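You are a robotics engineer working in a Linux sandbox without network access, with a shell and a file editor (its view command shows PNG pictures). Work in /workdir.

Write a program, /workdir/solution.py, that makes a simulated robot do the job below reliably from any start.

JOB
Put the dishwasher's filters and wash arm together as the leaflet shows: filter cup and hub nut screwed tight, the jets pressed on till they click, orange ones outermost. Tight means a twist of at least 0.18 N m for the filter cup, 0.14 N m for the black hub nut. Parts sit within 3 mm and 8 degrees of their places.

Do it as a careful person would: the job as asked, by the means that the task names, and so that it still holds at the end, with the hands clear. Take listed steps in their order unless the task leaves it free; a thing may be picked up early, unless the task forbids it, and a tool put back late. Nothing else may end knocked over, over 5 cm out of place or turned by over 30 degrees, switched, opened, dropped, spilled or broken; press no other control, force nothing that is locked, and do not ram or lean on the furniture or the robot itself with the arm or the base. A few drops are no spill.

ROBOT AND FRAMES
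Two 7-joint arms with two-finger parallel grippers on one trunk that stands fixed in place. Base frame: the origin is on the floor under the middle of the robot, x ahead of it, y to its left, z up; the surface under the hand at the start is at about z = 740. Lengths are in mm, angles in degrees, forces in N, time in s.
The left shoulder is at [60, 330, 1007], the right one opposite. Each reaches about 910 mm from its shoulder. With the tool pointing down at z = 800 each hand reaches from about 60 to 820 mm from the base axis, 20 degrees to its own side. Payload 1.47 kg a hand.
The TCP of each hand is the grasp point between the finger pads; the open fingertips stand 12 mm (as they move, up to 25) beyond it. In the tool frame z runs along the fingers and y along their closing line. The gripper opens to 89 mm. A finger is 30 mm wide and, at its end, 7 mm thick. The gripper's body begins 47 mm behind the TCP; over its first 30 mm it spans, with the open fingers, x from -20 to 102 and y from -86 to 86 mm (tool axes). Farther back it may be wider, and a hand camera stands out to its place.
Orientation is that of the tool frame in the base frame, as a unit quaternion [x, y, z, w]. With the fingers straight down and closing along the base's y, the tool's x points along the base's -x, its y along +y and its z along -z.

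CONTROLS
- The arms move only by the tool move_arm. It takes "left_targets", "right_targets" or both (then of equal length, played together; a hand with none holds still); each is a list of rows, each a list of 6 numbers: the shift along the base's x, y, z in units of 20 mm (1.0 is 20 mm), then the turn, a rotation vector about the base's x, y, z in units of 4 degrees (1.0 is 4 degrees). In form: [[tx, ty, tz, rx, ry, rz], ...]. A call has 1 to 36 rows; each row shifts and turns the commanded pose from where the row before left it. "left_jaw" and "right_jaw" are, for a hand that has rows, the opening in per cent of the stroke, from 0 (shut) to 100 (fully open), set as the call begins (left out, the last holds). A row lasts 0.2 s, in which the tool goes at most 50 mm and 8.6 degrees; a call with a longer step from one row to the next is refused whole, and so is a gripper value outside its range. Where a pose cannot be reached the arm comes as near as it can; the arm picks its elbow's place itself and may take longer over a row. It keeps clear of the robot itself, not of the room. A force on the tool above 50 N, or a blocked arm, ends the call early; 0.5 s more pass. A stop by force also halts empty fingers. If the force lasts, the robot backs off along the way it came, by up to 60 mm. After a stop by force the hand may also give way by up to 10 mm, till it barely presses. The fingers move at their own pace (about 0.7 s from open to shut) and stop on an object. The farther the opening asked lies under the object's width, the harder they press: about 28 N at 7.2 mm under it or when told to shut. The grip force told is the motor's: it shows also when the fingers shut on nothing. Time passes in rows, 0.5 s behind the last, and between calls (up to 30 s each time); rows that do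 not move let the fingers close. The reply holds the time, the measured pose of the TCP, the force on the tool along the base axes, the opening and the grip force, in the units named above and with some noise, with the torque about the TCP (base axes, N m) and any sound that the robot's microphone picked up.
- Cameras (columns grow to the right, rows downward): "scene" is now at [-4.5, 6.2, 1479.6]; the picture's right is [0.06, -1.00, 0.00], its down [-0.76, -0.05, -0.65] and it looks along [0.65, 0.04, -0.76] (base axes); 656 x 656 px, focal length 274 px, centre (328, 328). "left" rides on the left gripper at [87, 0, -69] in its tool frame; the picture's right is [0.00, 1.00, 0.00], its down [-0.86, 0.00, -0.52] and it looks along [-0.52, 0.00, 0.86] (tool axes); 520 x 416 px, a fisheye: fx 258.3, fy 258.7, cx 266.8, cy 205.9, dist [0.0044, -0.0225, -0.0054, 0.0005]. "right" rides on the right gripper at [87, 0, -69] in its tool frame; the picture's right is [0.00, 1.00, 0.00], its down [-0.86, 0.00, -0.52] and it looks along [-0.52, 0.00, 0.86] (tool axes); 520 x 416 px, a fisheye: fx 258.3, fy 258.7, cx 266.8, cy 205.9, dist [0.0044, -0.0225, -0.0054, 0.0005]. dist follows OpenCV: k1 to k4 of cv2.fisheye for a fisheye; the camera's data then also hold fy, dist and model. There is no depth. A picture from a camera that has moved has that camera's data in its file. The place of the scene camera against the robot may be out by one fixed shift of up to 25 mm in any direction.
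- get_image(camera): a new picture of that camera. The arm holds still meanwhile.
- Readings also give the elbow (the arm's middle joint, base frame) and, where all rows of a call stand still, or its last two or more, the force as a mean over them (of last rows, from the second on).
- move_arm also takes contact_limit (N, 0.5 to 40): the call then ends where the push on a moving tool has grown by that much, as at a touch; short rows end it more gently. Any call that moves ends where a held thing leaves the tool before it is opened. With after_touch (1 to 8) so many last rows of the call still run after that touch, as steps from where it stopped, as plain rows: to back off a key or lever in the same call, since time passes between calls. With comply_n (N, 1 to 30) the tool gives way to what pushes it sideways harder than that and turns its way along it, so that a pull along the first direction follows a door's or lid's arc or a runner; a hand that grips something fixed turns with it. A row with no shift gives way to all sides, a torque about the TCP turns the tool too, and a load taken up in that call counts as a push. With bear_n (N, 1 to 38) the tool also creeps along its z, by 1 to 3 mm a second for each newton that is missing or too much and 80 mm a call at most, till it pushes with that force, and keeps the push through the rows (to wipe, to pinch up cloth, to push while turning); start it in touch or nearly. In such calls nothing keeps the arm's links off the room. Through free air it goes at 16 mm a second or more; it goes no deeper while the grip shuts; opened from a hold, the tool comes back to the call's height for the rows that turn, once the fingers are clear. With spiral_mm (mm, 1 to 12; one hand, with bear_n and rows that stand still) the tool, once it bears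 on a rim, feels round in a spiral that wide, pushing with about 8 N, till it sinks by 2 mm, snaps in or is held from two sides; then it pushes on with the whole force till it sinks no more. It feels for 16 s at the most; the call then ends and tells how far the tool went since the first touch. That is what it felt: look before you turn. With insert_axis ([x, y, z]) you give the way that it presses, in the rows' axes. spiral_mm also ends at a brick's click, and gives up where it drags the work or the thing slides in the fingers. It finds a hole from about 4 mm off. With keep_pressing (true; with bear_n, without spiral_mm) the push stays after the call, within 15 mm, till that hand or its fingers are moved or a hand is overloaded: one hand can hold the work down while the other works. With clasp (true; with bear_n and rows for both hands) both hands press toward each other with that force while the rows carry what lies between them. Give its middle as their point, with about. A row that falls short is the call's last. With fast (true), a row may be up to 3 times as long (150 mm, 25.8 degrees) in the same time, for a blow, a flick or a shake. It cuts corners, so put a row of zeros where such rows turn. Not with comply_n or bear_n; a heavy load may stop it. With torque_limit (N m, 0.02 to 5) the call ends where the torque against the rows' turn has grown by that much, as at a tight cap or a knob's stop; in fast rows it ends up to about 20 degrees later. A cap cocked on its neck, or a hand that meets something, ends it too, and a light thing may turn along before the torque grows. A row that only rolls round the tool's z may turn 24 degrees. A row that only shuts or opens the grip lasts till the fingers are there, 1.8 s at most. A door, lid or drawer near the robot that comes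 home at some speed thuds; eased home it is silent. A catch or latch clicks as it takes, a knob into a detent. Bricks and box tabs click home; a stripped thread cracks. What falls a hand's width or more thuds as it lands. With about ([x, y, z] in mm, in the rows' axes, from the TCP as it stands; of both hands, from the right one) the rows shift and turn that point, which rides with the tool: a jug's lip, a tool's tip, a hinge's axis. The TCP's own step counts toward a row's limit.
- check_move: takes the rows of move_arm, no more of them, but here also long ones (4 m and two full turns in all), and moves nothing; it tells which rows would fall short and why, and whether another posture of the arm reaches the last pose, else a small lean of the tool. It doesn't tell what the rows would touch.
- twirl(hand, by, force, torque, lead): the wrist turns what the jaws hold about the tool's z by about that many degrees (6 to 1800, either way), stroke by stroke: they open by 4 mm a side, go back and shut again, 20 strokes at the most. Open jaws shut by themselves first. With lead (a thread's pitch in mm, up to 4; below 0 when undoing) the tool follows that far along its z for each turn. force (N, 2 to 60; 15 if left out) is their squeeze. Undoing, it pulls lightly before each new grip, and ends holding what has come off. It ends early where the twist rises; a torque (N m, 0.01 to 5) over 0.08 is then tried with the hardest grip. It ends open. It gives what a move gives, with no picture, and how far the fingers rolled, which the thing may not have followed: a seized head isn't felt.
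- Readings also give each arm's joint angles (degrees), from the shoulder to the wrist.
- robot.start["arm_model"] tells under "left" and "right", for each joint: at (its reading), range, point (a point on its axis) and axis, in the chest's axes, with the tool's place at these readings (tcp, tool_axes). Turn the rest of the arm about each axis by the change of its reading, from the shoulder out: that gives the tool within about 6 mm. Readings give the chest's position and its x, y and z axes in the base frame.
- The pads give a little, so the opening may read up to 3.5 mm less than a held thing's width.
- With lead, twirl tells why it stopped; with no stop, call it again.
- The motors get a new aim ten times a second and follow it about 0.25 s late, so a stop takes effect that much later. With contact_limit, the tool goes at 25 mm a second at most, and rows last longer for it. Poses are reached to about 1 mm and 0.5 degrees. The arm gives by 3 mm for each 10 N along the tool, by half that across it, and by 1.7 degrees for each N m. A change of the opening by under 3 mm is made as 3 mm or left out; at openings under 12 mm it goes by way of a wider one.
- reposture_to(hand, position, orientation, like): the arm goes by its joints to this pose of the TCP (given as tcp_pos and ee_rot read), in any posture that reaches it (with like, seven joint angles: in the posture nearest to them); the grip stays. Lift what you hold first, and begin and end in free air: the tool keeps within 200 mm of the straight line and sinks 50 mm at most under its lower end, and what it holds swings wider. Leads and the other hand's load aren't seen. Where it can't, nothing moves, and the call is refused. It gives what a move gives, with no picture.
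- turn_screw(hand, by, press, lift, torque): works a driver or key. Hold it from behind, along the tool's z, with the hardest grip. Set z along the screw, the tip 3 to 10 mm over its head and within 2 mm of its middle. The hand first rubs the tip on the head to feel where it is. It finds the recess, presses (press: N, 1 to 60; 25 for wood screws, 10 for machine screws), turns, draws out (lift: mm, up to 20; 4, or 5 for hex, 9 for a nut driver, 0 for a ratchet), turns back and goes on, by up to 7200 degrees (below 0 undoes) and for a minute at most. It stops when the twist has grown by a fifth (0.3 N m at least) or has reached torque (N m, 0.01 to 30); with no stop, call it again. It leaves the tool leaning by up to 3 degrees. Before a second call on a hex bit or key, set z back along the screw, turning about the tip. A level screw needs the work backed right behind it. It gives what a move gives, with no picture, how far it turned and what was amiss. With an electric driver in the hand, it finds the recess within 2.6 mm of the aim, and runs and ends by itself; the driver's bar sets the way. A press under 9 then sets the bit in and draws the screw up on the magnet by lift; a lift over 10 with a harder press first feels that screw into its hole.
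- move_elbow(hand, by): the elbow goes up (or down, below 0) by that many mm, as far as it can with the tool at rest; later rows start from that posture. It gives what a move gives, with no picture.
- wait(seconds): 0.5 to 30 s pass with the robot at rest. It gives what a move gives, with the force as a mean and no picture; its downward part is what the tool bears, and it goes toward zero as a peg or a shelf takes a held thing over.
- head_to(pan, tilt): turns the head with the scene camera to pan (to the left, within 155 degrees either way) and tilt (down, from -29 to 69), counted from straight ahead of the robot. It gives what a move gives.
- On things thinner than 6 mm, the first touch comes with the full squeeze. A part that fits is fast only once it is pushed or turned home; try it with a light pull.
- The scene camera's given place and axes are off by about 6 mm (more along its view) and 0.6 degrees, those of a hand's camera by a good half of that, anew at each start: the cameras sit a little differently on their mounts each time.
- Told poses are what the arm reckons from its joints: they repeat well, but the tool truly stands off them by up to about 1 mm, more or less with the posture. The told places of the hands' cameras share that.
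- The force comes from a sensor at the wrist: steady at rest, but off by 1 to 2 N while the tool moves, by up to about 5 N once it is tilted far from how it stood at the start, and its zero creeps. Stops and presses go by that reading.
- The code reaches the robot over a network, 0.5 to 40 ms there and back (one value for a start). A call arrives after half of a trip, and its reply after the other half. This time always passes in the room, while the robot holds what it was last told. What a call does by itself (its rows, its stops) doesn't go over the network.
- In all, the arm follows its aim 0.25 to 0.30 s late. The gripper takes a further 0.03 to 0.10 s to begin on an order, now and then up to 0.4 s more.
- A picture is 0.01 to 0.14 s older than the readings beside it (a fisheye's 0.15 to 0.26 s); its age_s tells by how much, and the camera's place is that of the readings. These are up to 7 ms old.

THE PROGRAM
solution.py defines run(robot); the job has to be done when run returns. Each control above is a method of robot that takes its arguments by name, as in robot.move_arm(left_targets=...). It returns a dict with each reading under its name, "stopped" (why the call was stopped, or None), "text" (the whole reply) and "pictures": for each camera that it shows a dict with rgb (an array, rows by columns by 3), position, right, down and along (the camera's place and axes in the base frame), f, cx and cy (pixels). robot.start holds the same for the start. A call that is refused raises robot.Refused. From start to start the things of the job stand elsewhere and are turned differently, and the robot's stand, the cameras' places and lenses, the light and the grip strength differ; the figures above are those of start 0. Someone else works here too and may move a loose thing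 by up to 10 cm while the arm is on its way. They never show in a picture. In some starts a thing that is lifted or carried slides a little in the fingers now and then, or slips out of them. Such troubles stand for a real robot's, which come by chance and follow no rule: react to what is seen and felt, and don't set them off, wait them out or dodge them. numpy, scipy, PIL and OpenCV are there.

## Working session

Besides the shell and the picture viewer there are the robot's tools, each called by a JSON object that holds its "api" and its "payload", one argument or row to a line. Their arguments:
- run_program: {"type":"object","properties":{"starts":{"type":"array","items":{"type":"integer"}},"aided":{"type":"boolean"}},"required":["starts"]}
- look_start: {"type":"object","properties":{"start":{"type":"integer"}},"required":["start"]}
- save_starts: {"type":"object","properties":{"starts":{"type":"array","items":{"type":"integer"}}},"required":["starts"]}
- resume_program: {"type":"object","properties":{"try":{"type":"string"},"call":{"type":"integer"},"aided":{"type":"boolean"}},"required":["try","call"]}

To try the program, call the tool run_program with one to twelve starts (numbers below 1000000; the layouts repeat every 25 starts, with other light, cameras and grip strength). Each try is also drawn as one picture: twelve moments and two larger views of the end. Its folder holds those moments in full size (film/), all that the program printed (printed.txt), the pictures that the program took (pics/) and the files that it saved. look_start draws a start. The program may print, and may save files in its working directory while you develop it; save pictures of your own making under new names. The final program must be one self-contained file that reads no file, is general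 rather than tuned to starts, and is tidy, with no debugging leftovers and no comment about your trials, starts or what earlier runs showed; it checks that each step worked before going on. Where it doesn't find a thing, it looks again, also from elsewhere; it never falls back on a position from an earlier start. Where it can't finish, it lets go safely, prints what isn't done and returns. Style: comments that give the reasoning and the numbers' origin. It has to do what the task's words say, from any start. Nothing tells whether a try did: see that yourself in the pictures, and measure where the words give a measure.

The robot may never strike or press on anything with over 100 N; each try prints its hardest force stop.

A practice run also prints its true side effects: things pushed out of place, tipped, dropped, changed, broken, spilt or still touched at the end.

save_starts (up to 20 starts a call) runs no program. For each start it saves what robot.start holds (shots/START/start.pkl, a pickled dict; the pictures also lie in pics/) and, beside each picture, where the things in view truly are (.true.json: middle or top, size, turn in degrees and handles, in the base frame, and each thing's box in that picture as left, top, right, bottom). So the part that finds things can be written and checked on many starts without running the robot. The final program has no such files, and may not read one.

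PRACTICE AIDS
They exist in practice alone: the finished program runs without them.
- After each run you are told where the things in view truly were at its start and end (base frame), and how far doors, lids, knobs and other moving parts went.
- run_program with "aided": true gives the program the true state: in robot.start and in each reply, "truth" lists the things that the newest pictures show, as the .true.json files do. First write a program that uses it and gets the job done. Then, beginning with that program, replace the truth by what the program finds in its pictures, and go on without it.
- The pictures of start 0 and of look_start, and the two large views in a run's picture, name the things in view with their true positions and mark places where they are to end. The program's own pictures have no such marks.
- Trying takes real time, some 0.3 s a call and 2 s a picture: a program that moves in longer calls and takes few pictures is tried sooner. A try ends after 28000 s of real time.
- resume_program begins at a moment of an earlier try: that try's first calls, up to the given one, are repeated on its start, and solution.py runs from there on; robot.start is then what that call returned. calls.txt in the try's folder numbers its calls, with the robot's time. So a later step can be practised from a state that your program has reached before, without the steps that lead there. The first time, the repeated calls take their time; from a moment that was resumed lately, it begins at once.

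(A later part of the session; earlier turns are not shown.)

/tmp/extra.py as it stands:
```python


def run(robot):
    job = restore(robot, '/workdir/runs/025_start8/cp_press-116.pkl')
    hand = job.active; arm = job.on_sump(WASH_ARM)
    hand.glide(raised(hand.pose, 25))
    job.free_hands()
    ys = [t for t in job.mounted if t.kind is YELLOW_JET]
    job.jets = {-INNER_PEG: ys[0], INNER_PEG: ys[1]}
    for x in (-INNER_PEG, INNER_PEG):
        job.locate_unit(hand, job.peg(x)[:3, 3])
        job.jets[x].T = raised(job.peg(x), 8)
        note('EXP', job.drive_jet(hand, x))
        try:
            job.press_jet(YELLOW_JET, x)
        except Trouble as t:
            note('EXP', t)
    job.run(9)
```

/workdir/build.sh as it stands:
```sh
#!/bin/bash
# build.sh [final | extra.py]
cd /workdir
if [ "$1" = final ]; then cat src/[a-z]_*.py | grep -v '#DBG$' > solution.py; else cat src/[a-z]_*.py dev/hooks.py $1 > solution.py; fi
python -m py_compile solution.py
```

```bash
cd /workdir; cat src/f_job.py | sed -n 1,360p
```

```text
# ---------------------------------------------------------------- the job

LOOSE_PARTS = [SCREEN, WASH_ARM, CUP, STRAINER, RING, YELLOW_JET, YELLOW_JET, ORANGE_JET, ORANGE_JET, NUT]
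# Places on the sump: x, then the height of the part's foot as it passes over the rim or the
# spindle, where it comes to rest when set on, and where it ends.
Seat = collections.namedtuple("Seat", "x over rest end")
SEATS = {SCREEN: Seat(0, 112, 40, 40), CUP: Seat(WELL, 42.2, 18.2, 14), STRAINER: Seat(WELL, 54, 40, 40),
         RING: Seat(SPINDLE, 112, 74, 74), WASH_ARM: Seat(SPINDLE, 112, 82.7, 82.7),
         NUT: Seat(SPINDLE, 112, 110.9, 98.5)}
# The pitch of each thread, and the twist to tighten to: the task's least with a margin.
THREADS = {CUP: (4, 0.18 + 0.12), NUT: (2, 0.14 + 0.10)}
# The parts have about 0.8 mm of play in their seats; these are the offsets at which to feel for one.
SEARCH = [np.zeros(2)] + [apply(pose(yaw=yaw + 30 * radius), [radius, 0, 0])[:2]
                          for radius in (1, 2) for yaw in (0, 180, 120, 300, 240, 60)]
PLAY = 5  # the wash arm rocks by this angle on its hub, which takes an outer peg 10 mm down


class Job:
    def __init__(self, robot):
        self.hands = [Hand(robot, name, self.obstacles) for name in ("left", "right")]
        self.sump = self.leaflet = None
        self.loose, self.mounted = [], []
        self.seen_by = None  # the hand whose pictures gave the unit's place
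        self.jets = {}  # the jet on each peg
        self.clicked = set()  # the pegs on which one has clicked
        self.fence = np.zeros((0, 3))
        self.table = None  # its near right and far left corner

    def things(self, without=()):
        return [t for t in [self.leaflet, self.sump, *self.mounted, *self.loose] if t and t not in without]

    def obstacles(self, without=()):
        return np.vstack([self.fence] + [apply(t.T, t.kind.skin) for t in self.things(without)])

    def use(self, hand):
        """Take the other hand out of this one's way."""
        for other in self.hands:
            if other is not hand:
                other.fly(other.rest)
        return hand

    # ---- finding things

    def sweep(self, shift=0):
        """Pictures of the whole table from 290 mm above it, where nothing is in the way."""
        views = []
        for hand, (outer, inner) in zip(self.hands, ((420, 120), (-350, -90))):
            self.use(hand).jaws(88.8)
            for x, y in ((400, outer), (640, outer), (640, inner), (400, inner)):
                views += hand.look_round((x - shift, y + shift), 1030, (30 + shift, 150 + shift, 270 + shift))
        return views

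    def get_bearings(self):
        """Learn the table, the leaflet and the cameras, then find the parts."""
        views, self.sump, self.loose = self.sweep(), None, []
        middle = at_height(np.mgrid[380:700:10, -350:420:10].reshape(2, -1).T, TABLE)
        for hand in self.hands:
            hand.camera.table = np.median(np.vstack([
                view.pick(view.shades(), view.project(middle[view.is_open(middle)]))
                for view in views if view.camera is hand.camera]), 0)
        edge = table_top(plan_view(views, TABLE, ["table"])[0])
        self.table = np.array([edge.min(0), edge.max(0)], float)
        # A wall may stand close beside the table.
        self.fence = np.array(list(itertools.product(range(90, 1100, 25), self.table[:, 1] + [-45, 45],
                                                     range(740, 1200, 25))))
        self.leaflet = next((Thing(LEAFLET, T) for T in candidates(LEAFLET, views, LEAFLET.colours)), None)
        for kind in [SUMP] + LOOSE_PARTS:  # by colour alone, which is good enough to calibrate by
            self.loose += [Thing(kind, T) for T in candidates(kind, views, kind.colours, self.things())[:1]]
        for hand in reversed(self.hands):
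            large = [t.T[:3, 3] for t in self.loose if t.kind.radius > 30] or [np.array([500, 0])]
            spot = min(large, key=hand.arm.stretch)
            views += self.use(hand).look_round(spot, 950, (30, 120, 210, 300))
            views += hand.look_round(spot, 890, (60, 150, 240, 330))
            own = [view for view in views if view.camera is hand.camera]
            fit(self.loose, own, [5, 5, 0, 0, 0, 5], camera=hand.camera)
            note("calibrated", hand.name, step_between(np.eye(4), hand.camera.mount))  #DBG
        self.loose = []
        self.take_stock(views)

    def take_stock(self, views):
        """Find the sump and all parts that are not on it yet; look again if one is missing."""
        wanted = list(LOOSE_PARTS)
        for thing in self.mounted:
            wanted.remove(thing.kind)
        self.loose = []
        for again in (True, False):
            self.find_sump(views)
            for search in (find, self.find_close):
                for kind in list(wanted):
                    thing = search(kind, views, self.things())
                    if thing:
                        self.loose.append(thing)
                        wanted.remove(kind)
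            if not (again and wanted):
                break
            views = views + self.sweep(45)
        note("stock", [(t.kind.name, where(t.T), round(tilt_of(t.T))) for t in self.things()], "missing", [k.name for k in wanted])  #DBG

    def find_close(self, kind, views, known):
        """Take a close look at the unit, and at the patches of the part's colour."""
        seat = SEATS.get(kind, SEATS[NUT])
        for T in [self.sump.T @ pose(seat.x, 0, seat.rest)] + candidates(kind, views, kind.colours, known)[:2]:
            close = self.use(self.nearest_hand(T)).look_round(T[:3, 3], TABLE + 175, range(30, 360, 60))
            thing = close and (find(kind, close, known) or find_perched(kind, close, known, T))
            if thing:
                return thing
        return None

    def find_sump(self, views):
        """Where it was last, its outline may be half hidden by what has fallen on it."""
        colours = SUMP.colours + [colour for thing in self.mounted for colour in thing.kind.colours]
        guesses = [(T, GOOD_FIT) for T in candidates(SUMP, views, colours, self.things([self.sump] + self.mounted))[:3]]
        for T, least in [(self.sump.T, GOOD_FIT), *guesses, (self.sump.T, FAIR_FIT)] if self.sump else guesses:
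            tries = [self.carried_to(T @ pose(yaw=yaw)) for yaw in (0, 180)]
            mark = min(1, len(self.mounted))  # the screen if it is on, else the sump
            shares = [fit([unit[mark]], views, ON_TABLE, others=unit[mark + 1:]) for unit in tries]
            if max(shares) > least:
                T = tries[np.argmax(shares)][mark].T
                self.put_sump(T @ inv(self.mounted[0].T) @ self.sump.T if mark else T)
                return
        raise Trouble("the sump is nowhere to be seen")

    def carried_to(self, T):
        """The sump and what is on it, as they would be with the sump at T."""
        return [Thing(SUMP, T)] + [Thing(t.kind, T @ inv(self.sump.T) @ t.T) for t in self.mounted]

    def put_sump(self, T):
        self.sump = self.sump or Thing(SUMP, T)
        for thing, moved in zip([self.sump] + self.mounted, self.carried_to(T)):
            thing.T = moved.T

    def measure(self, thing, views, slack=ON_TABLE):
        """Where the views show this thing, or None if it is not near its known place.

        The screen's ends lie 8 mm from the sump's and can be taken for them, so it is fitted from either side too.
        """
        def rate(shift, reaches):
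            seen = Thing(thing.kind, thing.T @ pose(shift))
            return fit([seen], views, slack, reaches, self.things([thing])) - 0.005 * abs(shift), seen.T

        share, T = max([rate(0, WIDE)] + [rate(shift, NARROW) for shift in (0, -6, 6)], key=lambda rated: rated[0])
        note("  measure", thing.kind.name, len(views), share, where(T), "change", step_between(thing.T, T))  #DBG
        return T if share > GOOD_FIT else None

    def measure_sump(self, views):
        """The screen, once it is on, has the clearer outline; the spindle then corrects for its play."""
        mark = self.on_sump(SCREEN) or self.sump
        T = self.measure(mark, views)
        if T is None:
            raise Lost("the sump is not where it was")
        if mark is self.sump:
            return T
        sump, *unit = self.carried_to(T @ inv(mark.T) @ self.sump.T)
        fit([sump], views, [0.5, 0.5, 0.2, 0, 0, 0.2], (2, 2), unit)
        note("  sump", where(sump.T), "spindle", apply(sump.T, [SPINDLE, 0, 0]), "screen", step_between(np.eye(4), inv(sump.T) @ unit[0].T))  #DBG
        return sump.T

    def locate(self, hand, thing):
        """Measure a loose part from all sides; once more if it was not in the middle of the pictures."""
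        hold, others = HOLDS[thing.kind], self.things([thing])
        for _ in range(2):
            x, y, z = apply(thing.T, [hold.x, 0, 0])
            views = self.use(hand).look_round((x, y), z + hold.top + 65)
            seen = views and (find(thing.kind, views, others, [pose(*thing.middle) if thing.fallen else thing.T])
                              or find_perched(thing.kind, views, others, thing.T))
            if not seen:
                raise Lost(f"the {thing.kind.name} is not where it was")
            note("  locate", thing.kind.name, where(seen.T), "tilt", tilt_of(seen.T), "moved", apart(seen.T, thing.T))  #DBG
            before, thing.T = thing.T, seen.T
            if apart(before, thing.T) < 25:
                return

    # ---- taking and setting down

    def reach_round(self, thing, grasp):
        """Bring the open fingers down on both sides of the thing."""
        hand = self.use(grasp.hand)
        if grasp.cost == math.inf:
            raise Trouble(f"the {hand.name} hand cannot take the {thing.kind.name} where it is")
        hand.jaws(grasp.hold.width + OPENING)
        hand.fly(grasp.T @ pose(z=-APPROACH))
        if hand.glide(grasp.T, stride=5, contact_limit=5):
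            raise Lost(f"the fingers met something on their way to the {thing.kind.name}")

    def pinch(self, thing, grasp):
        grasp.hand.jaws(0)
        grasp.hand.feel()
        if abs(grasp.hand.width - grasp.hold.width) > 3.5:
            raise Lost(f"the fingers closed to {grasp.hand.width:.0f} mm on the {thing.kind.name}")

    def take(self, thing, grasp):
        hand = grasp.hand
        self.reach_round(thing, grasp)
        if not thing.fallen:  # else it may lie in deep shadow, and the jaws' width has to tell
            seen = Thing(thing.kind, thing.T)
            share = fit([seen], [hand.look()], [5, 5, 0, 0, 0, 2], others=self.things([thing]))
            note("  measure", thing.kind.name, 1, share, where(seen.T))  #DBG
            if share < FAIR_FIT or apart(seen.T, thing.T) > 2.5:
                raise Trouble(f"the {thing.kind.name} has been moved")
        self.pinch(thing, grasp)
        # The jaws have drawn the part into their middle and turned it square to them.
        ahead = apply(inv(hand.pose), grasp.T[:3, 3]) * [1, 0, 1]
        hand.held, hand.grip = thing, inv(thing.T) @ grasp.T @ pose(*-ahead)
        thing.T = hand.pose @ inv(hand.grip)
        note("  taken", thing.kind.name, "width", hand.width, "off", ahead)  #DBG
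        hand.glide(raised(hand.pose, APPROACH), stride=8)

    def let_go(self, hand, rise=APPROACH, width=0):
        hand.held = None
        hand.jaws(max(hand.width, width) + OPENING)
        hand.glide(raised(hand.pose, rise), stride=10)

    def set_down(self, hand, T):
        """Put the held thing on the table, with the tool at T."""
        thing = hand.held
        hand.carry(raised(T, APPROACH))
        hand.glide(raised(T, -6), stride=3, contact_limit=4 + abs(hand.feel()))  # till its weight is off the hand
        self.let_go(hand, width=HOLDS[thing.kind].width)
        thing.T = T @ inv(hand.grip)

    def roomy(self, T):
        """Whether the gripper's body, which reaches 135 mm from its axis, could turn freely at T."""
        points = self.obstacles(self.loose)
        return norm(points[points[:, 2] > TABLE + 50, :2] - T[:2, 3], axis=1).min() > 140

    def place_for(self, thing, hand, grip, suits):
        """The tool's pose for putting a thing, held so, on the nearest free place that suits."""
        points, width = self.obstacles([thing]), max(hand.width, HOLDS[thing.kind].width) + OPENING
        low, high = self.table + [[thing.kind.radius + 60], [-thing.kind.radius - 60]]
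        places = np.mgrid[max(low[0], 330):720:20, low[1]:high[1]:20].reshape(2, -1).T
        for x, y in sorted(places, key=lambda place: norm(place - thing.T[:2, 3])):
            for yaw in sorted(range(-180, 180, 30), key=abs):
                T = pose(x, y, TABLE, yaw_of(thing.T) + yaw)
                if gap(points, T, thing.kind.boxes) > 25 and strain(hand, T @ grip, width, points) < 1.5 and suits(T):
                    return T @ grip
        raise Trouble(f"there is no free place for the {thing.kind.name}")

    def any_grasp(self, thing, hands):
        """A grasp for moving the thing on the table, and the tool's pose in the frame of its new place."""
        points = self.obstacles([thing])
        points = points[points[:, 2] > thing.kind.lowest(thing.T) + 1]  # the fingers stay above what it lies on
        if tilt_of(thing.T) < 50 or not thing.kind.tilts:
            grasp = upright_grasp(hands, thing, points)
            if grasp.cost < math.inf:
                return grasp, inv(thing.T) @ grasp.T
            if not (thing.fallen and thing.kind.tilts):
                return grasp, None
        grasp, lean = fallen_grasp(hands, thing, points)
        end = tool(0, 0, 0, 0, lean)
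        return grasp, raised(end, -thing.kind.lowest(end @ inv(grasp.T) @ thing.T))

    def shift(self, thing, suits):
        """Move a thing to the nearest free place that suits.

        One that has fallen over is turned toward upright as far as the hand can lean; its weight does the rest.
        """
        def anew(T):
            """Off whatever it may lie on, and turned, which opens other grasps if it needs one more."""
            return (self.roomy(T) and gap(apply(thing.T, thing.kind.skin), T, thing.kind.boxes) > 25
                    and abs(wrap(yaw_of(T @ grip) - yaw_of(grasp.T))) > 50)

        grasp, _ = self.any_grasp(thing, self.hands)
        hand, fallen = grasp.hand if grasp.cost < math.inf else self.nearest_hand(thing.T), thing.fallen
        self.locate(hand, thing)
        if fallen and not thing.fallen:
            return
        grasp, grip = self.any_grasp(thing, [hand])
        if grasp.cost == math.inf:
            raise Trouble(f"the {thing.kind.name} cannot be taken where it is")
        T = self.place_for(thing, hand, grip, anew if thing.fallen else suits)
        note("shift", thing.kind.name, hand.name, tilt_of(thing.T), where(thing.T), "to", where(T), "leans", 180 - tilt_of(grasp.T), 180 - tilt_of(T))  #DBG
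        self.take(thing, grasp)
        self.set_down(hand, T)
        self.locate(hand, thing)

    def uncover(self, kind):
        """Where the wash arm bars the way to a part of this kind, turn it aside and fetch that out."""
        arm = self.on_sump(WASH_ARM)
        for thing in [t for t in self.loose if arm and t.kind is kind and apart(t.T, arm.T) < 240]:
            if self.any_grasp(thing, self.hands)[0].cost == math.inf:
                x, y = (thing.T - arm.T)[:2, 3]
                self.turn_arm(math.degrees(math.atan2(y, x)) + 90, 180, 15)
                self.shift(thing, self.roomy)

    # ---- the steps

    def handy(self, T):
        """Whether the unit can be built with the sump at T."""
        work = apply(T, [(SPINDLE + INNER_PEG, 0, 0), (WELL, 0, 0), (SPINDLE - OUTER_PEG, 0, 0)])
        # Beyond 650 mm the arm is too soft for pressing.
        if not any(all(300 < hand.arm.stretch(point) < 650 for point in work) for hand in self.hands):
            return False
        hub = T @ pose(SPINDLE)
        walls = self.obstacles(self.loose + [self.sump])
        if norm(walls[walls[:, 2] > TABLE + 70, :2] - hub[:2, 3], axis=1).min() < WASH_ARM.radius + 25:
            return False
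        # The nut and the jets have to be taken from beside the mounted wash arm.
        late = np.array([t.T[:3, 3] for t in self.loose if t.kind in (NUT, YELLOW_JET, ORANGE_JET)]).reshape(-1, 3)
        return gap(late, hub, WASH_ARM.boxes) > 40

    def ready_sump(self):
        if not self.handy(self.sump.T):
            self.shift(self.sump, self.handy)

    def plan(self, thing, T, seat, over):
        """The best way to take a thing from T to a seat: its cost, the grasp, the tool's turn there."""
        kind, plans = thing.kind, []
        points, hold = self.obstacles([thing]), HOLDS[kind]
        # A jet is pinched across the wash arm: else it could cock and spin the arm away.
        ways = turns_of(kind if kind in SEATS else WASH_ARM)
        # The screen has to be held the same way round at both ends; the others are symmetric.
        for hand, turns in itertools.product(self.hands, ([0], [180]) if kind is SCREEN else [ways]):
            cost, turn = min((strain(hand, tool_at(seat, hold, turn), hold.width + OPENING, points, over + 20), turn)
                             for turn in turns)
            if cost < math.inf:
                grasp = best_grasp(hand, kind, T, points, turns if kind is SCREEN else None)
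                plans.append((grasp.cost + 2 * cost, grasp, turn))
        if not plans:
            raise Trouble(f"neither hand reaches the seat of the {kind.name}")
        return min(plans, key=lambda plan: plan[0])

    def fetch(self, kind, seat, over):
        """Take up a part of this kind for a seat, which has to be approached from `over` above."""
        def handy(T):
            near = any(330 < hand.arm.stretch(apply(T, [HOLDS[kind].x, 0, 0])) < 660 for hand in self.hands
                       if hand.arm.stretch(seat[:3, 3]) < 700)
            return near and self.plan(thing, T, seat, over)[1].cost < 1.5

        spares = [thing for thing in self.loose if thing.kind is kind]
        if not spares:
            raise Lost(f"no {kind.name} is to be seen")
        # A fallen one comes first, as it may lie in the way of the other.
        thing = min(spares, key=lambda t: (not t.fallen, self.plan(t, t.T, seat, over)[0]))
        if kind is STRAINER:  # which way its bar lies shows only from close by
            self.locate(self.nearest_hand(thing.T), thing)
        for _ in range(6):
            cost, grasp, turn = self.plan(thing, thing.T, seat, over)
            if thing.fallen or cost == math.inf:
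                self.shift(thing, handy)
            else:
                note("fetch", kind.name, grasp.hand.name, "turn", turn)  #DBG
                # Each hand has its own errors, and they change with its place: it has to see the seat itself.
                if self.seen_by is not grasp.hand or kind not in SEATS:
                    self.locate_unit(grasp.hand, seat[:3, 3])
                self.locate(grasp.hand, thing)
                turns = [turn] if kind is SCREEN else None
                grasp = best_grasp(grasp.hand, kind, thing.T, self.obstacles([thing]), turns)
                if grasp.cost < math.inf and not thing.fallen:
                    thing.T = thing.T @ pose(yaw=yaw_of(grasp.T) - yaw_of(thing.T) - turn)  # held as the seat asks
                    self.take(thing, grasp)
                    return grasp.hand, thing
        raise Trouble(f"the {kind.name} cannot be brought into a position to be taken")

    def hover(self, hand, T):
        """Bring the held part over T, and see how it sits in the fingers and that the unit is still there."""
        hand.carry(raised(T, 18) @ hand.grip)
        view = hand.look()
        hand.check_grip(view)
```

```bash
cd /workdir; cat src/f_job.py | sed -n 360,700p
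```

```text
        hand.check_grip(view)
        base = self.on_sump(WASH_ARM) or self.on_sump(SCREEN) or self.sump
        share = fit([Thing(base.kind, base.T)], [view], [2, 2, 1, 0, 0, 1], NARROW, self.things([base]))
        note("  base", base.kind.name, share)  #DBG
        if share < FAIR_FIT:
            raise Trouble(f"the {base.kind.name} has moved")
        hand.glide(raised(T, 6) @ hand.grip, stride=5, contact_limit=4)

    def feel_in(self, hand, goal, within):
        """Lower the held part to the tool's pose `goal`. Where it lands on a rim, it is lifted and tried
        beside the place where it went deepest. Tells whether it went in."""
        centre, deepest, offsets = [0, 0], math.inf, list(SEARCH)
        while offsets:
            x, y = centre + offsets.pop(0)
            hand.glide(pose(x, y, (hand.pose - goal)[2, 3] + 3) @ goal, stride=3)
            hand.glide(pose(x, y, -4) @ goal, stride=2, contact_limit=4)
            *landed, short = (hand.pose - goal)[:3, 3]
            note("  seated", hand.held.kind.name, x, y, "off", (hand.pose - goal)[:3, 3], "F", hand.read("ft_force"))  #DBG
            if short < within:
                return True
            if short < deepest - 1.2:
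                centre, deepest, offsets = landed, short, list(SEARCH[1:])
        return False

    def set_on(self, kind):
        """Bring a part onto its seat, or onto the start of its thread, and keep hold of it."""
        seat = SEATS[kind]
        hand, thing = self.fetch(kind, self.sump.T @ pose(seat.x, 0, seat.end), seat.over - seat.end)
        rest, fall = self.sump.T @ pose(seat.x, 0, seat.rest), seat.over - seat.rest
        self.hover(hand, raised(rest, fall))
        # A part on a rim stays 14 mm short or more; one that has slid in the fingers, a few.
        if not self.feel_in(hand, rest @ hand.grip, np.clip(fall / 2, 2.5, 7)):
            hand.glide(raised(rest, fall + 18) @ hand.grip, stride=5)
            raise Trouble(f"the {kind.name} does not go into its seat")
        hand.held, thing.T = None, rest
        self.book(thing)
        return hand

    def book(self, thing):
        self.loose.remove(thing)
        self.mounted.append(thing)

    def take_again(self, thing):
        """Grip a part that is on the sump already, without lifting it."""
        hand = self.nearest_hand(thing.T)
        T = self.measure(thing, self.locate_unit(hand), [1, 1, 5, 1, 1, 0])
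        if T is None:
            self.unbook(thing)
        thing.T = T
        grasp = best_grasp(hand, thing.kind, thing.T, self.obstacles([thing]))
        self.reach_round(thing, grasp)
        self.pinch(thing, grasp)
        return hand

    def mount(self, kind):
        """Put a part on the sump, screw it tight if it has a thread, and see that it sits."""
        seat = SEATS[kind]
        for thing in [t for t in self.loose if t.kind is kind]:
            height = np.clip((thing.T - self.sump.T)[2, 3], seat.end, seat.rest)
            if thing.sits_in(self.sump.T @ pose(seat.x, 0, height)):
                self.book(thing)  # it has slipped into its seat
        self.uncover(kind)
        hand = None if self.on_sump(kind) else self.set_on(kind)
        thing = self.on_sump(kind)
        if kind in THREADS:
            if hand and abs(hand.grip[2, 3] - tool_at(np.eye(4), HOLDS[kind], 0)[2, 3]) > 2:
                self.let_go(hand)  # it has slid too far to be turned in this grip
                hand = None
            hand = hand or self.take_again(thing)
            self.screw(hand, thing)
            thing.T = self.sump.T @ pose(seat.x, 0, seat.end)
        if hand:
            self.let_go(hand)
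        views = self.locate_unit(hand or self.nearest_hand(thing.T))
        self.check_seat(thing, self.sump.T @ pose(seat.x, 0, seat.end), views, fast=kind in THREADS)

    def check_seat(self, thing, seat, views, fast):
        """See that a part sits. One that does not, and is not made fast, counts as loose again."""
        seen = Thing(thing.kind, thing.T)
        share = fit([seen], views, [2, 2, 2, 2, 2, 3], others=self.things([thing]))
        note("  CHECK", thing.kind.name, step_between(np.eye(4), inv(seat) @ seen.T), share)  #DBG
        if share < GOOD_FIT or not seen.sits_in(seat):
            if fast:
                raise Trouble(f"the {thing.kind.name} is not home")
            self.unbook(thing)

    def unbook(self, thing):
        self.mounted.remove(thing)
        self.loose.append(thing)
        self.jets = {x: jet for x, jet in self.jets.items() if jet is not thing}
        raise Lost(f"the {thing.kind.name} does not sit in its place")

    def screw(self, hand, thing):
        """Turn the gripped part clockwise, stroke by stroke, till it is tight."""
        (pitch, tight), hold = THREADS[thing.kind], HOLDS[thing.kind]
        end = self.sump.T[2, 3] + SEATS[thing.kind].end
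        start, depth, opening = hand.aim, thing.T[2, 3] - end, hold.width + 9
        points = self.obstacles([thing])
        ahead, back = free_turning(hand, raised(start, -depth), opening, points[points[:, 2] > end + hold.tips])
        note("  screw range", ahead, back)  #DBG
        if ahead + back < 30:
            raise Trouble(f"the hand has no room to turn the {thing.kind.name}")
        expected, turned, roll, snug = depth / pitch * 360, 0, 0, False
        while turned < expected + 720:
            if roll > ahead - 15:
                hand.jaws(opening)
                count = math.ceil((roll + back) / 22)
                mend = raised(start, -min(depth, pitch * turned / 360))[:3, 3] - hand.aim[:3, 3]
                hand.move([np.r_[mend, 0, 0, roll + back] / count] * count)
                hand.jaws(0)
                if abs(hand.width - hold.width) > 3.5:
                    self.unbook(thing)
                roll = -back
            before, fast = hand.pose, expected - 180 - turned
            if snug:
                twist = hand.tighten(tight, min(ahead - roll, 50))
                if twist >= tight:
                    return
                snug = twist > 0.1  # else the thread had only rubbed
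            else:  # a stop comes 0.25 s late, so the last half turn is slow
                stroke, stride = (min(ahead - roll, fast), 15) if fast > 15 else (min(ahead - roll, 108), 3)
                count, sink = math.ceil(stroke / stride), pitch / 360 * (turned < expected)
                snug = hand.move([np.array([0, 0, -sink, 0, 0, -1]) * stroke / count] * count, torque_limit=0.08)
                note("  stroke", round(turned), round(stroke), hand.pose[:3, 3] - start[:3, 3], hand.read("ft_force"), hand.read("ft_torque"), snug)  #DBG
            gone = (yaw_of(before) - yaw_of(hand.pose) + 15) % 360 - 15
            turned, roll = turned + max(gone, 5), roll + gone
        raise Trouble(f"the {thing.kind.name} does not come tight")

    def locate_unit(self, hand, point=None):
        """Measure the sump and the wash arm in pictures from all sides of the spindle, or of a point."""
        point = apply(self.sump.T, [SPINDLE, 0, 0]) if point is None else point
        views = self.use(hand).look_round(point, 900)
        self.put_sump(self.measure_sump(views))
        arm = self.on_sump(WASH_ARM)
        if arm:
            for turns, tilt in ([0], 0), (range(-88, 90, 4), 2):  # it spins freely, and can stay rocked
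                seen, share = best_fit(WASH_ARM, [arm.T @ pose(yaw=turn) for turn in turns], views,
                                       self.things([arm]), [1, 1, 1, tilt, tilt, 10])
                if share > 0.7:
                    break
            if share < GOOD_FIT or apart(seen.T, self.sump.T @ pose(SPINDLE)) > 4:  # its play is 0.8 mm
                raise Lost("the wash arm is not to be seen on the spindle")
            note("  arm", share, where(seen.T), step_between(arm.T, seen.T))  #DBG
            self.put_arm(seen.T)
        self.seen_by = hand
        return views

    def put_arm(self, T):
        moved = T @ inv(self.on_sump(WASH_ARM).T)
        for thing in self.mounted:
            if thing.kind in (WASH_ARM, YELLOW_JET, ORANGE_JET):
                thing.T = moved @ thing.T

    def on_sump(self, kind):
        return next((thing for thing in self.mounted if thing.kind is kind), None)

    def nearest_hand(self, T):
        return min(self.hands, key=lambda hand: abs(hand.arm.stretch(T[:3, 3]) - 450))

    def line_up(self, end, within=2):
        """Turn the wash arm along the sump, with this end (1 or -1 on its x) over the well."""
        self.turn_arm(yaw_of(self.sump.T) + 90 * (1 + end), 360, within)

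    def turn_arm(self, yaw, period, within):
        """Turn the wash arm by its hub to this bearing, or to one a whole period from it."""
        arm, hold = self.on_sump(WASH_ARM), HOLDS[WASH_ARM]
        hand, opening = self.nearest_hand(arm.T), hold.width + OPENING
        if not self.seen_by:
            self.locate_unit(hand)
        for _ in range(5):
            # A half turn goes clockwise, the way that cannot undo the nut.
            turn = wrap(yaw - yaw_of(arm.T) + period / 6, period) - period / 6
            if abs(turn) < within:
                return
            points, options = self.obstacles([arm]), []
            for grasp in (best_grasp(hand, WASH_ARM, arm.T, points, [way]) for way in (0, 180)):
                if grasp.cost < math.inf:
                    ahead, back = free_turning(hand, grasp.T, opening, self.obstacles([arm, *self.jets.values()]))
                    options.append((float(np.clip(turn, -ahead, back)), grasp))
            turn, grasp = max(options, key=lambda option: abs(option[0]), default=(0, None))
            if not turn:
                raise Trouble("the hand cannot turn the wash arm")
            self.reach_round(arm, grasp)
            self.pinch(arm, grasp)
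            count = math.ceil(abs(turn) / 10)
            hand.move([[0, 0, 0, 0, 0, turn / count]] * count)
            self.put_arm(arm.T @ pose(yaw=yaw_of(hand.pose) - yaw_of(grasp.T)))
            self.let_go(hand)
            self.locate_unit(hand)
        raise Trouble("the wash arm does not stay as it is turned")

    def peg(self, x):
        """The seat of the jet at x on the wash arm."""
        return self.on_sump(WASH_ARM).T @ pose(x, 0, 14)

    def rocked(self, x, tilt):
        """How the wash arm moves when the peg at x is pushed down to this angle."""
        hub = self.on_sump(WASH_ARM).T @ pose(z=14)
        return pose(*hub[:3, 3], yaw_of(hub), np.sign(x) * tilt) @ inv(hub)

    def rock_down(self, hand, x, touch):
        """Come down to the pose `touch` over a peg, then follow that peg till it bears."""
        hand.heard = ""
        for step in range(PLAY + 9):
            T = self.rocked(x, min(step, PLAY)) @ raised(touch, min(0, PLAY - step))
            if hand.glide(T, stride=3, contact_limit=6) or hand.feel() > 2.5:
                note("  rock", step, hand.read("ft_force"))  #DBG
                return
        hand.glide(raised(touch, APPROACH), stride=5)
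        raise Trouble("the peg is not where it was")

    def start_jet(self, kind, x):
        """Set a jet on a peg, and press it as hard as the grip allows: it slides from 21 N on."""
        hand, thing = self.fetch(kind, self.peg(x), 9)
        self.hover(hand, raised(self.peg(x), 9))
        checkpoint(self, f"press{x:.0f}", hand)  #DBG
        for along, across in (0, 0), (-2, 0), (2, 0), (0, -2), (0, 2):  # the peg's tip leads it in from 2 mm off
            touch = self.peg(x) @ pose(along, across, 7.5) @ hand.grip
            self.rock_down(hand, x, touch)
            for _ in range(4):  # lightly, so that the hand follows the peg's lead before the jet cocks
                hand.bear(8)
            hand.press(9)
            # By now a jet that is on its peg stands lower than this pose, one on the peg's rim 1 to 2 mm higher.
            proud = (hand.pose - self.rocked(x, PLAY) @ touch)[2, 3]
            note("  proud", proud, hand.read("ft_force"), "off", apply(inv(self.rocked(x, PLAY) @ touch), hand.pose[:3, 3]))  #DBG
            if proud < 0.6:
                if hand.press(18, hand.pose):
                    self.clicked.add(x)
                hand.ease()
                self.book(thing)
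                self.jets[x], thing.T = thing, raised(self.peg(x), 4)
                return self.let_go(hand)
            hand.ease()
            hand.glide(raised(touch, 6), stride=3)
        hand.glide(raised(touch, APPROACH), stride=5)
        raise Trouble(f"the {kind.name} does not find its peg")

    def drive_jet(self, hand, x):
        """Press on a jet's top with the shut fingertips."""
        jet, points = self.jets[x], self.obstacles([self.jets[x]])
        top = self.peg(x) @ pose(z=6 + HOLDS[jet.kind].top + fingertip(0))
        touch = min((top @ tool(0, 0, 0, turn) for turn in range(0, 360, 30)),
                    key=lambda T: strain(hand, raised(T, -5), 0, points))
        hand.jaws(0)
        hand.fly(raised(touch, APPROACH))
        self.rock_down(hand, x, touch)
        if hand.press(36):
            self.clicked.add(x)
        hand.ease()
        hand.glide(raised(hand.pose, APPROACH), stride=5)
        hand.jaws(40)

    def press_jet(self, kind, x):
        """Press a jet onto the wash arm's peg at x till it clicks, and see that it sits."""
        self.uncover(kind)
        self.line_up(np.sign(x) if kind is ORANGE_JET else -1, 10)
        if x not in self.jets:
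            self.start_jet(kind, x)
        jet = self.jets[x]
        hand = self.nearest_hand(jet.T)
        views = self.locate_unit(hand, self.peg(x)[:3, 3])
        if x not in self.clicked:
            middle = apply(self.peg(x), [(0, 0, 8)])
            if sum(view.shows(kind.colours, view.project(middle))[0] for view in views) < len(views) / 2:
                self.unbook(jet)
            self.drive_jet(hand, x)
            views = self.locate_unit(hand, self.peg(x)[:3, 3])
        jet.T = self.peg(x)
        self.check_seat(jet, jet.T, views, fast=x in self.clicked)

    def persist(self, step, *arguments):
        """Carry out a step; where it goes wrong, free the hands, look again and repeat it."""
        lost = False
        for _ in range(8):
            try:
                self.free_hands()
                if lost and step != self.park:
                    self.take_stock(self.sweep())
                    lost = False
                return step(*arguments)
            except Trouble as trouble:
                print(f"Trying again: {trouble}.")
                note("TROUBLE", trouble)  #DBG
                lost, self.seen_by = lost or isinstance(trouble, Lost), None
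        raise Trouble("it went wrong too often")

    def free_hands(self):
        for hand in self.hands:
            if hand.held:
                level = pose(*hand.held.T[:2, 3], hand.held.kind.lowest(hand.held.T), yaw_of(hand.held.T))
                self.set_down(hand, self.place_for(hand.held, hand, inv(level) @ hand.pose, self.roomy))
            elif hand.room(hand.pose, hand.width, self.obstacles()) < 20:
                self.let_go(hand, 45)

    def park(self):
        for hand in self.hands:
            hand.fly(hand.rest)

    def steps(self):
        """The leaflet's order."""
        return [("find the parts", self.get_bearings), ("place the sump", self.ready_sump),
                *[(f"mount the {kind.name}", self.mount, kind) for kind in SEATS],
                ("press on the first yellow jet", self.press_jet, YELLOW_JET, -INNER_PEG),
                ("press on the second yellow jet", self.press_jet, YELLOW_JET, INNER_PEG),
                ("press on the first orange jet", self.press_jet, ORANGE_JET, -OUTER_PEG),
                ("press on the second orange jet", self.press_jet, ORANGE_JET, OUTER_PEG),
                ("turn the wash arm along the sump", self.line_up, 1)]

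    def run(self, steps):
        try:
            while steps:
                checkpoint(self, f"{13 - len(steps)}")  #DBG
                self.persist(*steps[0][1:])
                steps.pop(0)
            print("The unit is put together.")
        except Trouble as trouble:
            print(f"Giving up, as {trouble}. Still to do: {', '.join(step[0] for step in steps)}.")
        try:
            self.persist(self.park)
        except Trouble as trouble:
            print(f"The hands are not parked, as {trouble}.")


def run(robot):
    job = Job(robot)
    job.run(job.steps())
```

```bash
cd /workdir; cp -r src bak/src_041; ./build.sh final; md5sum solution.py; ls runs | tail -5
```

```text
db3bcffd83122b7af3856f091c894fbf  solution.py
039_start2
040_start15
040_start16
040_start17
040_start19
```

```bash
cd /workdir; ./build.sh; wc -l solution.py; cat dev/hooks.py | head -80
```

```text
1769 solution.py


import pickle, time
np.set_printoptions(suppress=True, linewidth=220, precision=2)
_log = open('log.txt', 'w'); _trace = open('trace.txt', 'w'); _state = dict(t=0, n=0, pics=[])
def _fmt(a):
    if isinstance(a, (float, np.floating)): return f'{a:.2f}'
    return str(a)
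def note(*a):
    line = f"{_state['t']:6.1f} " + ' '.join(map(_fmt, a))
    for f in (_log, _trace): print(line, file=f, flush=True)
def where(T): return f'({T[0,3]:.1f},{T[1,3]:.1f},{T[2,3]:.1f};{yaw_of(T):.1f})'
def trace(hand, control, arguments):
    r = hand.reading; _state['t'] = r['t']
    a = {k: (np.round(np.sum(v, 0) * [20, 20, 20, 4, 4, 4], 1).tolist() if k.endswith('targets') else v) for k, v in arguments.items() if k not in ('hand', 'like', 'orientation', 'position')}
    print(f"{r['t']:6.1f}   > {hand.name[0]} {control[:4]} {list(a.values())} {where(hand.pose)} e{(hand.pose - hand.aim)[:3, 3].round(1).tolist()} F{hand.read('ft_force').tolist()} T{hand.read('ft_torque').tolist()} w{hand.width} {(r['stopped'] or '')[:70]} {r.get('heard') or ''}", file=_trace, flush=True)
    if r.get('heard'): note('HEARD', r['heard'])
def trace_press(h): print('         press', h.read('ft_force'), h.read('tcp_pos'), h.heard, file=_trace)
def keep(hand, picture):
    _state['n'] += 1
    print(f"         pic {_state['n']}", file=_trace)
    pickle.dump(dict(hand=hand.name, pic=picture, T=hand.pose, width=hand.width, mount=hand.camera.mount, table=hand.camera.table, held=hand.held and (hand.held.kind.name, hand.held.T), t=_state['t']), open(f"v{_state['n']:03d}.pkl", 'wb'))
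_KINDS = {k.name: k for k in [SUMP, LEAFLET] + LOOSE_PARTS}
def checkpoint(job, name, hand=None):
    note('CHECKPOINT', name)
    if not job.sump: return
    pack = lambda ts: [(t.kind.name, t.T) for t in ts if t]
    pickle.dump(dict(fixed=pack([job.sump, job.leaflet]), loose=pack(job.loose), mounted=pack(job.mounted), fence=job.fence, jets={x: job.mounted.index(t) for x, t in job.jets.items()}, clicked=job.clicked, table=job.table,
        cams=[(h.camera.mount, h.camera.table) for h in job.hands], model=job.hands[0].robot.start['arm_model'], t=_state['t'], hand=hand and (job.hands.index(hand), job.loose.index(hand.held), hand.grip)), open(f"cp_{name.split()[-1]}.pkl", 'wb'))
def restore(robot, path):
    d = pickle.load(open(path, 'rb')); robot.start['arm_model'] = d['model']; job = Job(robot)
    un = lambda ts: [Thing(_KINDS[n], T) for n, T in ts]
    job.sump, job.leaflet = un(d['fixed']); job.loose = un(d['loose']); job.mounted = un(d['mounted']); job.fence = d['fence']; job.table = d['table']; job.jets = {x: job.mounted[i] for x, i in d.get('jets', {}).items()}; job.clicked = d.get('clicked', set())
    for h, (m, t) in zip(job.hands, d['cams']): h.camera.mount = m; h.camera.table = t
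    if d['hand']:
        h = job.active = job.hands[d['hand'][0]]; h.held = job.loose[d['hand'][1]]; h.grip = d['hand'][2]
    return job
```

{"api": "run_program", "payload": {
  "starts": [45,47,48,52,53,55,59,62]
}}

```text
start 45: the program ran to its end; ended at 1480 s after 1116 calls; force stops 0; side effects: none; picture: runs/041_start45/film.png
truly, at the start (base frame, mm): dishwasher sump middle [697.0, 155.0, 796.0], turned 168.0 degrees; steel filter screen middle [464.0, 26.0, 750.0], turned -91.0 degrees; blue strainer middle [414.0, 427.0, 754.0], turned 165.0 degrees; green bearing ring middle [709.0, 340.0, 744.0], turned -94.0 degrees; white wash arm middle [745.0, -225.0, 751.0], turned -89.0 degrees; filter cup middle [488.0, 351.0, 760.0], turned -80.0 degrees; black hub nut middle [700.0, -8.0, 749.0], turned 122.0 degrees; yellow jet middle [733.0, 283.0, 747.0], turned 87.0 degrees; yellow jet middle [552.0, -216.0, 747.0], turned 180.0 degrees; orange jet middle [513.0, 221.0, 747.0], turned -2.0 degrees; orange jet middle [655.0, 47.0, 747.0], turned 25.0 degrees
truly, at the end (base frame, mm): dishwasher sump middle [615.0, 150.0, 796.0], turned -132.0 degrees; steel filter screen middle [623.0, 159.0, 790.0], turned -132.0 degrees; blue strainer middle [647.0, 186.0, 794.0], turned -131.0 degrees; white wash arm middle [612.0, 147.0, 834.0], turned 48.0 degrees; filter cup middle [647.0, 186.0, 774.0], turned -146.0 degrees; black hub nut middle [613.0, 148.0, 848.0], turned 178.0 degrees; yellow jet middle [571.0, 101.0, 844.0], turned 87.0 degrees; yellow jet middle [653.0, 194.0, 845.0], turned 103.0 degrees; orange jet middle [535.0, 61.0, 845.0], turned 121.0 degrees; orange jet middle [689.0, 234.0, 845.0], turned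 118.0 degrees
The unit is put together.

start 47: the program ran to its end; ended at 1818 s after 1357 calls; force stops 0; side effects: none; picture: runs/041_start47/film.png
truly, at the start (base frame, mm): dishwasher sump middle [626.0, -8.0, 796.0], turned -94.0 degrees; steel filter screen middle [444.0, -51.0, 750.0], turned 158.0 degrees; blue strainer middle [438.0, 323.0, 754.0], turned 174.0 degrees; green bearing ring middle [742.0, 24.0, 744.0], turned 146.0 degrees; white wash arm middle [716.0, -358.0, 751.0], turned -86.0 degrees; filter cup middle [576.0, 233.0, 760.0], turned 124.0 degrees; black hub nut middle [478.0, -261.0, 749.0], turned -122.0 degrees; yellow jet middle [565.0, 129.0, 747.0], turned -130.0 degrees; yellow jet middle [411.0, -203.0, 747.0], turned 122.0 degrees; orange jet middle [740.0, -72.0, 747.0], turned -55.0 degrees; orange jet middle [579.0, -229.0, 747.0], turned 101.0 degrees
truly, at the end (base frame, mm): dishwasher sump middle [645.0, -107.0, 796.0], turned 116.0 degrees; steel filter screen middle [649.0, -118.0, 790.0], turned 116.0 degrees; blue strainer middle [666.0, -151.0, 794.0], turned 116.0 degrees; white wash arm middle [643.0, -103.0, 834.0], turned -64.0 degrees; filter cup middle [666.0, -151.0, 774.0], turned 90.0 degrees; black hub nut middle [643.0, -104.0, 848.0], turned 153.0 degrees; yellow jet middle [670.0, -159.0, 844.0], turned -101.0 degrees; yellow jet middle [616.0, -48.0, 844.0], turned -175.0 degrees; orange jet middle [592.0, 1.0, 844.0], turned -161.0 degrees; orange jet middle [694.0, -208.0, 845.0], turned -21.0 degrees
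Trying again: the screen has been moved.
Trying again: the bearing ring cannot be taken where it is.
Trying again: the bearing ring cannot be taken where it is.
Trying again: the bearing ring cannot be taken where it is.
Trying again: the bearing ring cannot be taken where it is.
Trying again: the bearing ring cannot be taken where it is.
The unit is put together.

start 48: the program ran to its end; ended at 1392 s after 1061 calls; force stops 0; side effects: none; picture: runs/041_start48/film.png
truly, at the start (base frame, mm): dishwasher sump middle [577.0, -31.0, 796.0], turned -5.0 degrees; steel filter screen middle [462.0, 226.0, 750.0], turned 57.0 degrees; blue strainer middle [616.0, 107.0, 754.0], turned -72.0 degrees; green bearing ring middle [721.0, 41.0, 744.0], turned 34.0 degrees; white wash arm middle [714.0, -233.0, 751.0], turned -91.0 degrees; filter cup middle [688.0, 318.0, 760.0], turned 22.0 degrees; black hub nut middle [613.0, -143.0, 749.0], turned 158.0 degrees; yellow jet middle [342.0, -122.0, 747.0], turned -68.0 degrees; yellow jet middle [510.0, -151.0, 747.0], turned 73.0 degrees; orange jet middle [434.0, 92.0, 747.0], turned -32.0 degrees; orange jet middle [477.0, -347.0, 747.0], turned 68.0 degrees
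truly, at the end (base frame, mm): dishwasher sump middle [562.0, -34.0, 796.0], turned -5.0 degrees; steel filter screen middle [550.0, -32.0, 790.0], turned -6.0 degrees; blue strainer middle [513.0, -30.0, 794.0], turned 175.0 degrees; white wash arm middle [566.0, -34.0, 834.0], turned 174.0 degrees; filter cup middle [513.0, -29.0, 774.0], turned -31.0 degrees; black hub nut middle [565.0, -34.0, 848.0], turned -107.0 degrees; yellow jet middle [504.0, -28.0, 844.0], turned 115.0 degrees; yellow jet middle [627.0, -40.0, 845.0], turned -16.0 degrees; orange jet middle [450.0, -23.0, 845.0], turned -102.0 degrees; orange jet middle [681.0, -46.0, 844.0], turned -146.0 degrees
The unit is put together.

start 52: the program ran to its end; ended at 1378 s after 1040 calls; force stops 0; side effects: none; picture: runs/041_start52/film.png
truly, at the start (base frame, mm): dishwasher sump middle [623.0, 63.0, 796.0], turned -1.0 degrees; steel filter screen middle [477.0, 232.0, 750.0], turned 34.0 degrees; blue strainer middle [610.0, 207.0, 754.0], turned 43.0 degrees; green bearing ring middle [704.0, 336.0, 744.0], turned 78.0 degrees; white wash arm middle [584.0, -304.0, 751.0], turned -34.0 degrees; filter cup middle [518.0, 457.0, 760.0], turned -2.0 degrees; black hub nut middle [357.0, -166.0, 749.0], turned 27.0 degrees; yellow jet middle [499.0, 67.0, 747.0], turned 171.0 degrees; yellow jet middle [663.0, -87.0, 747.0], turned -83.0 degrees; orange jet middle [553.0, -45.0, 747.0], turned 22.0 degrees; orange jet middle [458.0, -168.0, 747.0], turned 117.0 degrees
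truly, at the end (base frame, mm): dishwasher sump middle [416.0, 22.0, 796.0], turned -61.0 degrees; steel filter screen middle [411.0, 32.0, 790.0], turned -62.0 degrees; blue strainer middle [392.0, 65.0, 794.0], turned -63.0 degrees; white wash arm middle [417.0, 18.0, 834.0], turned -62.0 degrees; filter cup middle [392.0, 64.0, 774.0], turned 111.0 degrees; black hub nut middle [417.0, 19.0, 848.0], turned -146.0 degrees; yellow jet middle [446.0, -37.0, 844.0], turned -98.0 degrees; yellow jet middle [389.0, 73.0, 844.0], turned -52.0 degrees; orange jet middle [364.0, 121.0, 845.0], turned -45.0 degrees; orange jet middle [471.0, -85.0, 845.0], turned 155.0 degrees
The unit is put together.

start 53: the program ran to its end; ended at 1702 s after 1297 calls; force stops 0; side effects: none; picture: runs/041_start53/film.png
truly, at the start (base frame, mm): dishwasher sump middle [713.0, -43.0, 796.0], turned -78.0 degrees; steel filter screen middle [595.0, 235.0, 750.0], turned 110.0 degrees; blue strainer middle [706.0, 478.0, 754.0], turned -127.0 degrees; green bearing ring middle [525.0, 118.0, 744.0], turned -4.0 degrees; white wash arm middle [849.0, -327.0, 751.0], turned -50.0 degrees; filter cup middle [586.0, 429.0, 760.0], turned -157.0 degrees; black hub nut middle [596.0, -157.0, 749.0], turned 170.0 degrees; yellow jet middle [551.0, -358.0, 747.0], turned 136.0 degrees; yellow jet middle [672.0, 115.0, 747.0], turned -54.0 degrees; orange jet middle [417.0, -62.0, 747.0], turned -123.0 degrees; orange jet middle [504.0, -223.0, 747.0], turned 56.0 degrees
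truly, at the end (base frame, mm): dishwasher sump middle [590.0, -12.0, 796.0], turned -48.0 degrees; steel filter screen middle [582.0, -4.0, 790.0], turned -48.0 degrees; blue strainer middle [558.0, 23.0, 794.0], turned 130.0 degrees; white wash arm middle [593.0, -15.0, 834.0], turned -48.0 degrees; filter cup middle [558.0, 24.0, 774.0], turned -137.0 degrees; black hub nut middle [593.0, -15.0, 848.0], turned 60.0 degrees; yellow jet middle [634.0, -61.0, 844.0], turned 95.0 degrees; yellow jet middle [551.0, 31.0, 844.0], turned 128.0 degrees; orange jet middle [671.0, -101.0, 845.0], turned 161.0 degrees; orange jet middle [515.0, 71.0, 846.0], turned -35.0 degrees
Trying again: the yellow jet does not find its peg.
The unit is put together.

start 55: the program ran to its end; ended at 1440 s after 1100 calls; force stops 0; side effects: none; picture: runs/041_start55/film.png
truly, at the start (base frame, mm): dishwasher sump middle [413.0, 62.0, 796.0], turned 163.0 degrees; steel filter screen middle [717.0, 3.0, 750.0], turned -164.0 degrees; blue strainer middle [549.0, 225.0, 754.0], turned 180.0 degrees; green bearing ring middle [651.0, 278.0, 744.0], turned 177.0 degrees; white wash arm middle [745.0, -275.0, 751.0], turned -53.0 degrees; filter cup middle [756.0, 153.0, 760.0], turned -20.0 degrees; black hub nut middle [543.0, -129.0, 749.0], turned 31.0 degrees; yellow jet middle [629.0, -101.0, 747.0], turned -94.0 degrees; yellow jet middle [562.0, -37.0, 747.0], turned 89.0 degrees; orange jet middle [568.0, -361.0, 747.0], turned 17.0 degrees; orange jet middle [514.0, -300.0, 747.0], turned -5.0 degrees
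truly, at the end (base frame, mm): dishwasher sump middle [412.0, 62.0, 796.0], turned 163.0 degrees; steel filter screen middle [423.0, 59.0, 790.0], turned 163.0 degrees; blue strainer middle [459.0, 48.0, 794.0], turned 162.0 degrees; green bearing ring middle [408.0, 63.0, 818.0], turned -153.0 degrees; white wash arm middle [408.0, 63.0, 834.0], turned 164.0 degrees; filter cup middle [459.0, 48.0, 774.0], turned 68.0 degrees; black hub nut middle [409.0, 63.0, 848.0], turned -66.0 degrees; yellow jet middle [349.0, 80.0, 845.0], turned 158.0 degrees; yellow jet middle [468.0, 46.0, 845.0], turned -41.0 degrees; orange jet middle [297.0, 95.0, 845.0], turned -131.0 degrees; orange jet middle [520.0, 31.0, 844.0], turned 13.0 degrees
The unit is put together.

start 59: the program ran to its end; ended at 999 s after 720 calls; force stops 0; side effects: none; picture: runs/041_start59/film.png
truly, at the start (base frame, mm): dishwasher sump middle [742.0, 103.0, 796.0], turned -31.0 degrees; steel filter screen middle [754.0, 354.0, 750.0], turned 157.0 degrees; blue strainer middle [479.0, 304.0, 754.0], turned 161.0 degrees; green bearing ring middle [567.0, 357.0, 744.0], turned 76.0 degrees; white wash arm middle [682.0, -202.0, 751.0], turned 80.0 degrees; filter cup middle [502.0, 160.0, 760.0], turned 77.0 degrees; black hub nut middle [568.0, 87.0, 749.0], turned 16.0 degrees; yellow jet middle [567.0, 34.0, 747.0], turned 50.0 degrees; yellow jet middle [588.0, -73.0, 747.0], turned -121.0 degrees; orange jet middle [778.0, -166.0, 747.0], turned 32.0 degrees; orange jet middle [489.0, -98.0, 747.0], turned 177.0 degrees
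truly, at the end (base frame, mm): dishwasher sump middle [674.0, 178.0, 796.0], turned -87.0 degrees; steel filter screen middle [674.0, 189.0, 790.0], turned -87.0 degrees; blue strainer middle [672.0, 226.0, 794.0], turned -87.0 degrees; green bearing ring middle [674.0, 175.0, 818.0], turned 21.0 degrees; white wash arm middle [852.0, 90.0, 751.0], turned -92.0 degrees; filter cup middle [672.0, 226.0, 774.0], turned 142.0 degrees; black hub nut middle [568.0, 87.0, 749.0], turned 16.0 degrees; yellow jet middle [567.0, 34.0, 747.0], turned 50.0 degrees; yellow jet middle [588.0, -73.0, 747.0], turned -121.0 degrees; orange jet middle [778.0, -166.0, 747.0], turned 32.0 degrees; orange jet middle [489.0, -98.0, 747.0], turned 177.0 degrees
Trying again: the screen is no longer in the fingers.
Trying again: the wash arm is no longer in the fingers.
Trying again: the wash arm cannot be taken where it is.
Trying again: the wash arm cannot be taken where it is.
Trying again: the wash arm cannot be taken where it is.
Trying again: the wash arm cannot be taken where it is.
Trying again: the wash arm cannot be taken where it is.
Trying again: the wash arm cannot be taken where it is.
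Trying again: the wash arm cannot be taken where it is.
Giving up, as it went wrong too often. Still to do: mount the wash arm, mount the hub nut, press on the first yellow jet, press on the second yellow jet, press on the first orange jet, press on the second orange jet, turn the wash arm along the sump.

start 62: the program ran to its end; ended at 1373 s after 1029 calls; force stops 0; side effects: none; picture: runs/041_start62/film.png
truly, at the start (base frame, mm): dishwasher sump middle [441.0, 73.0, 796.0], turned 49.0 degrees; steel filter screen middle [390.0, 340.0, 750.0], turned -165.0 degrees; blue strainer middle [594.0, 200.0, 754.0], turned -107.0 degrees; green bearing ring middle [709.0, 162.0, 744.0], turned 128.0 degrees; white wash arm middle [665.0, -324.0, 751.0], turned 74.0 degrees; filter cup middle [569.0, 451.0, 760.0], turned 89.0 degrees; black hub nut middle [666.0, -57.0, 749.0], turned 106.0 degrees; yellow jet middle [618.0, 111.0, 747.0], turned -42.0 degrees; yellow jet middle [699.0, 0.0, 747.0], turned -159.0 degrees; orange jet middle [553.0, -145.0, 747.0], turned 5.0 degrees; orange jet middle [482.0, -108.0, 747.0], turned -85.0 degrees
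truly, at the end (base frame, mm): dishwasher sump middle [441.0, 73.0, 796.0], turned 49.0 degrees; steel filter screen middle [433.0, 64.0, 790.0], turned 48.0 degrees; blue strainer middle [409.0, 36.0, 794.0], turned 48.0 degrees; white wash arm middle [444.0, 76.0, 834.0], turned 48.0 degrees; filter cup middle [409.0, 36.0, 774.0], turned -54.0 degrees; black hub nut middle [443.0, 75.0, 848.0], turned -101.0 degrees; yellow jet middle [485.0, 122.0, 844.0], turned 53.0 degrees; yellow jet middle [402.0, 30.0, 845.0], turned 26.0 degrees; orange jet middle [366.0, -10.0, 844.0], turned 10.0 degrees; orange jet middle [521.0, 162.0, 845.0], turned 114.0 degrees
Trying again: the strainer has been moved.
The unit is put together.
```

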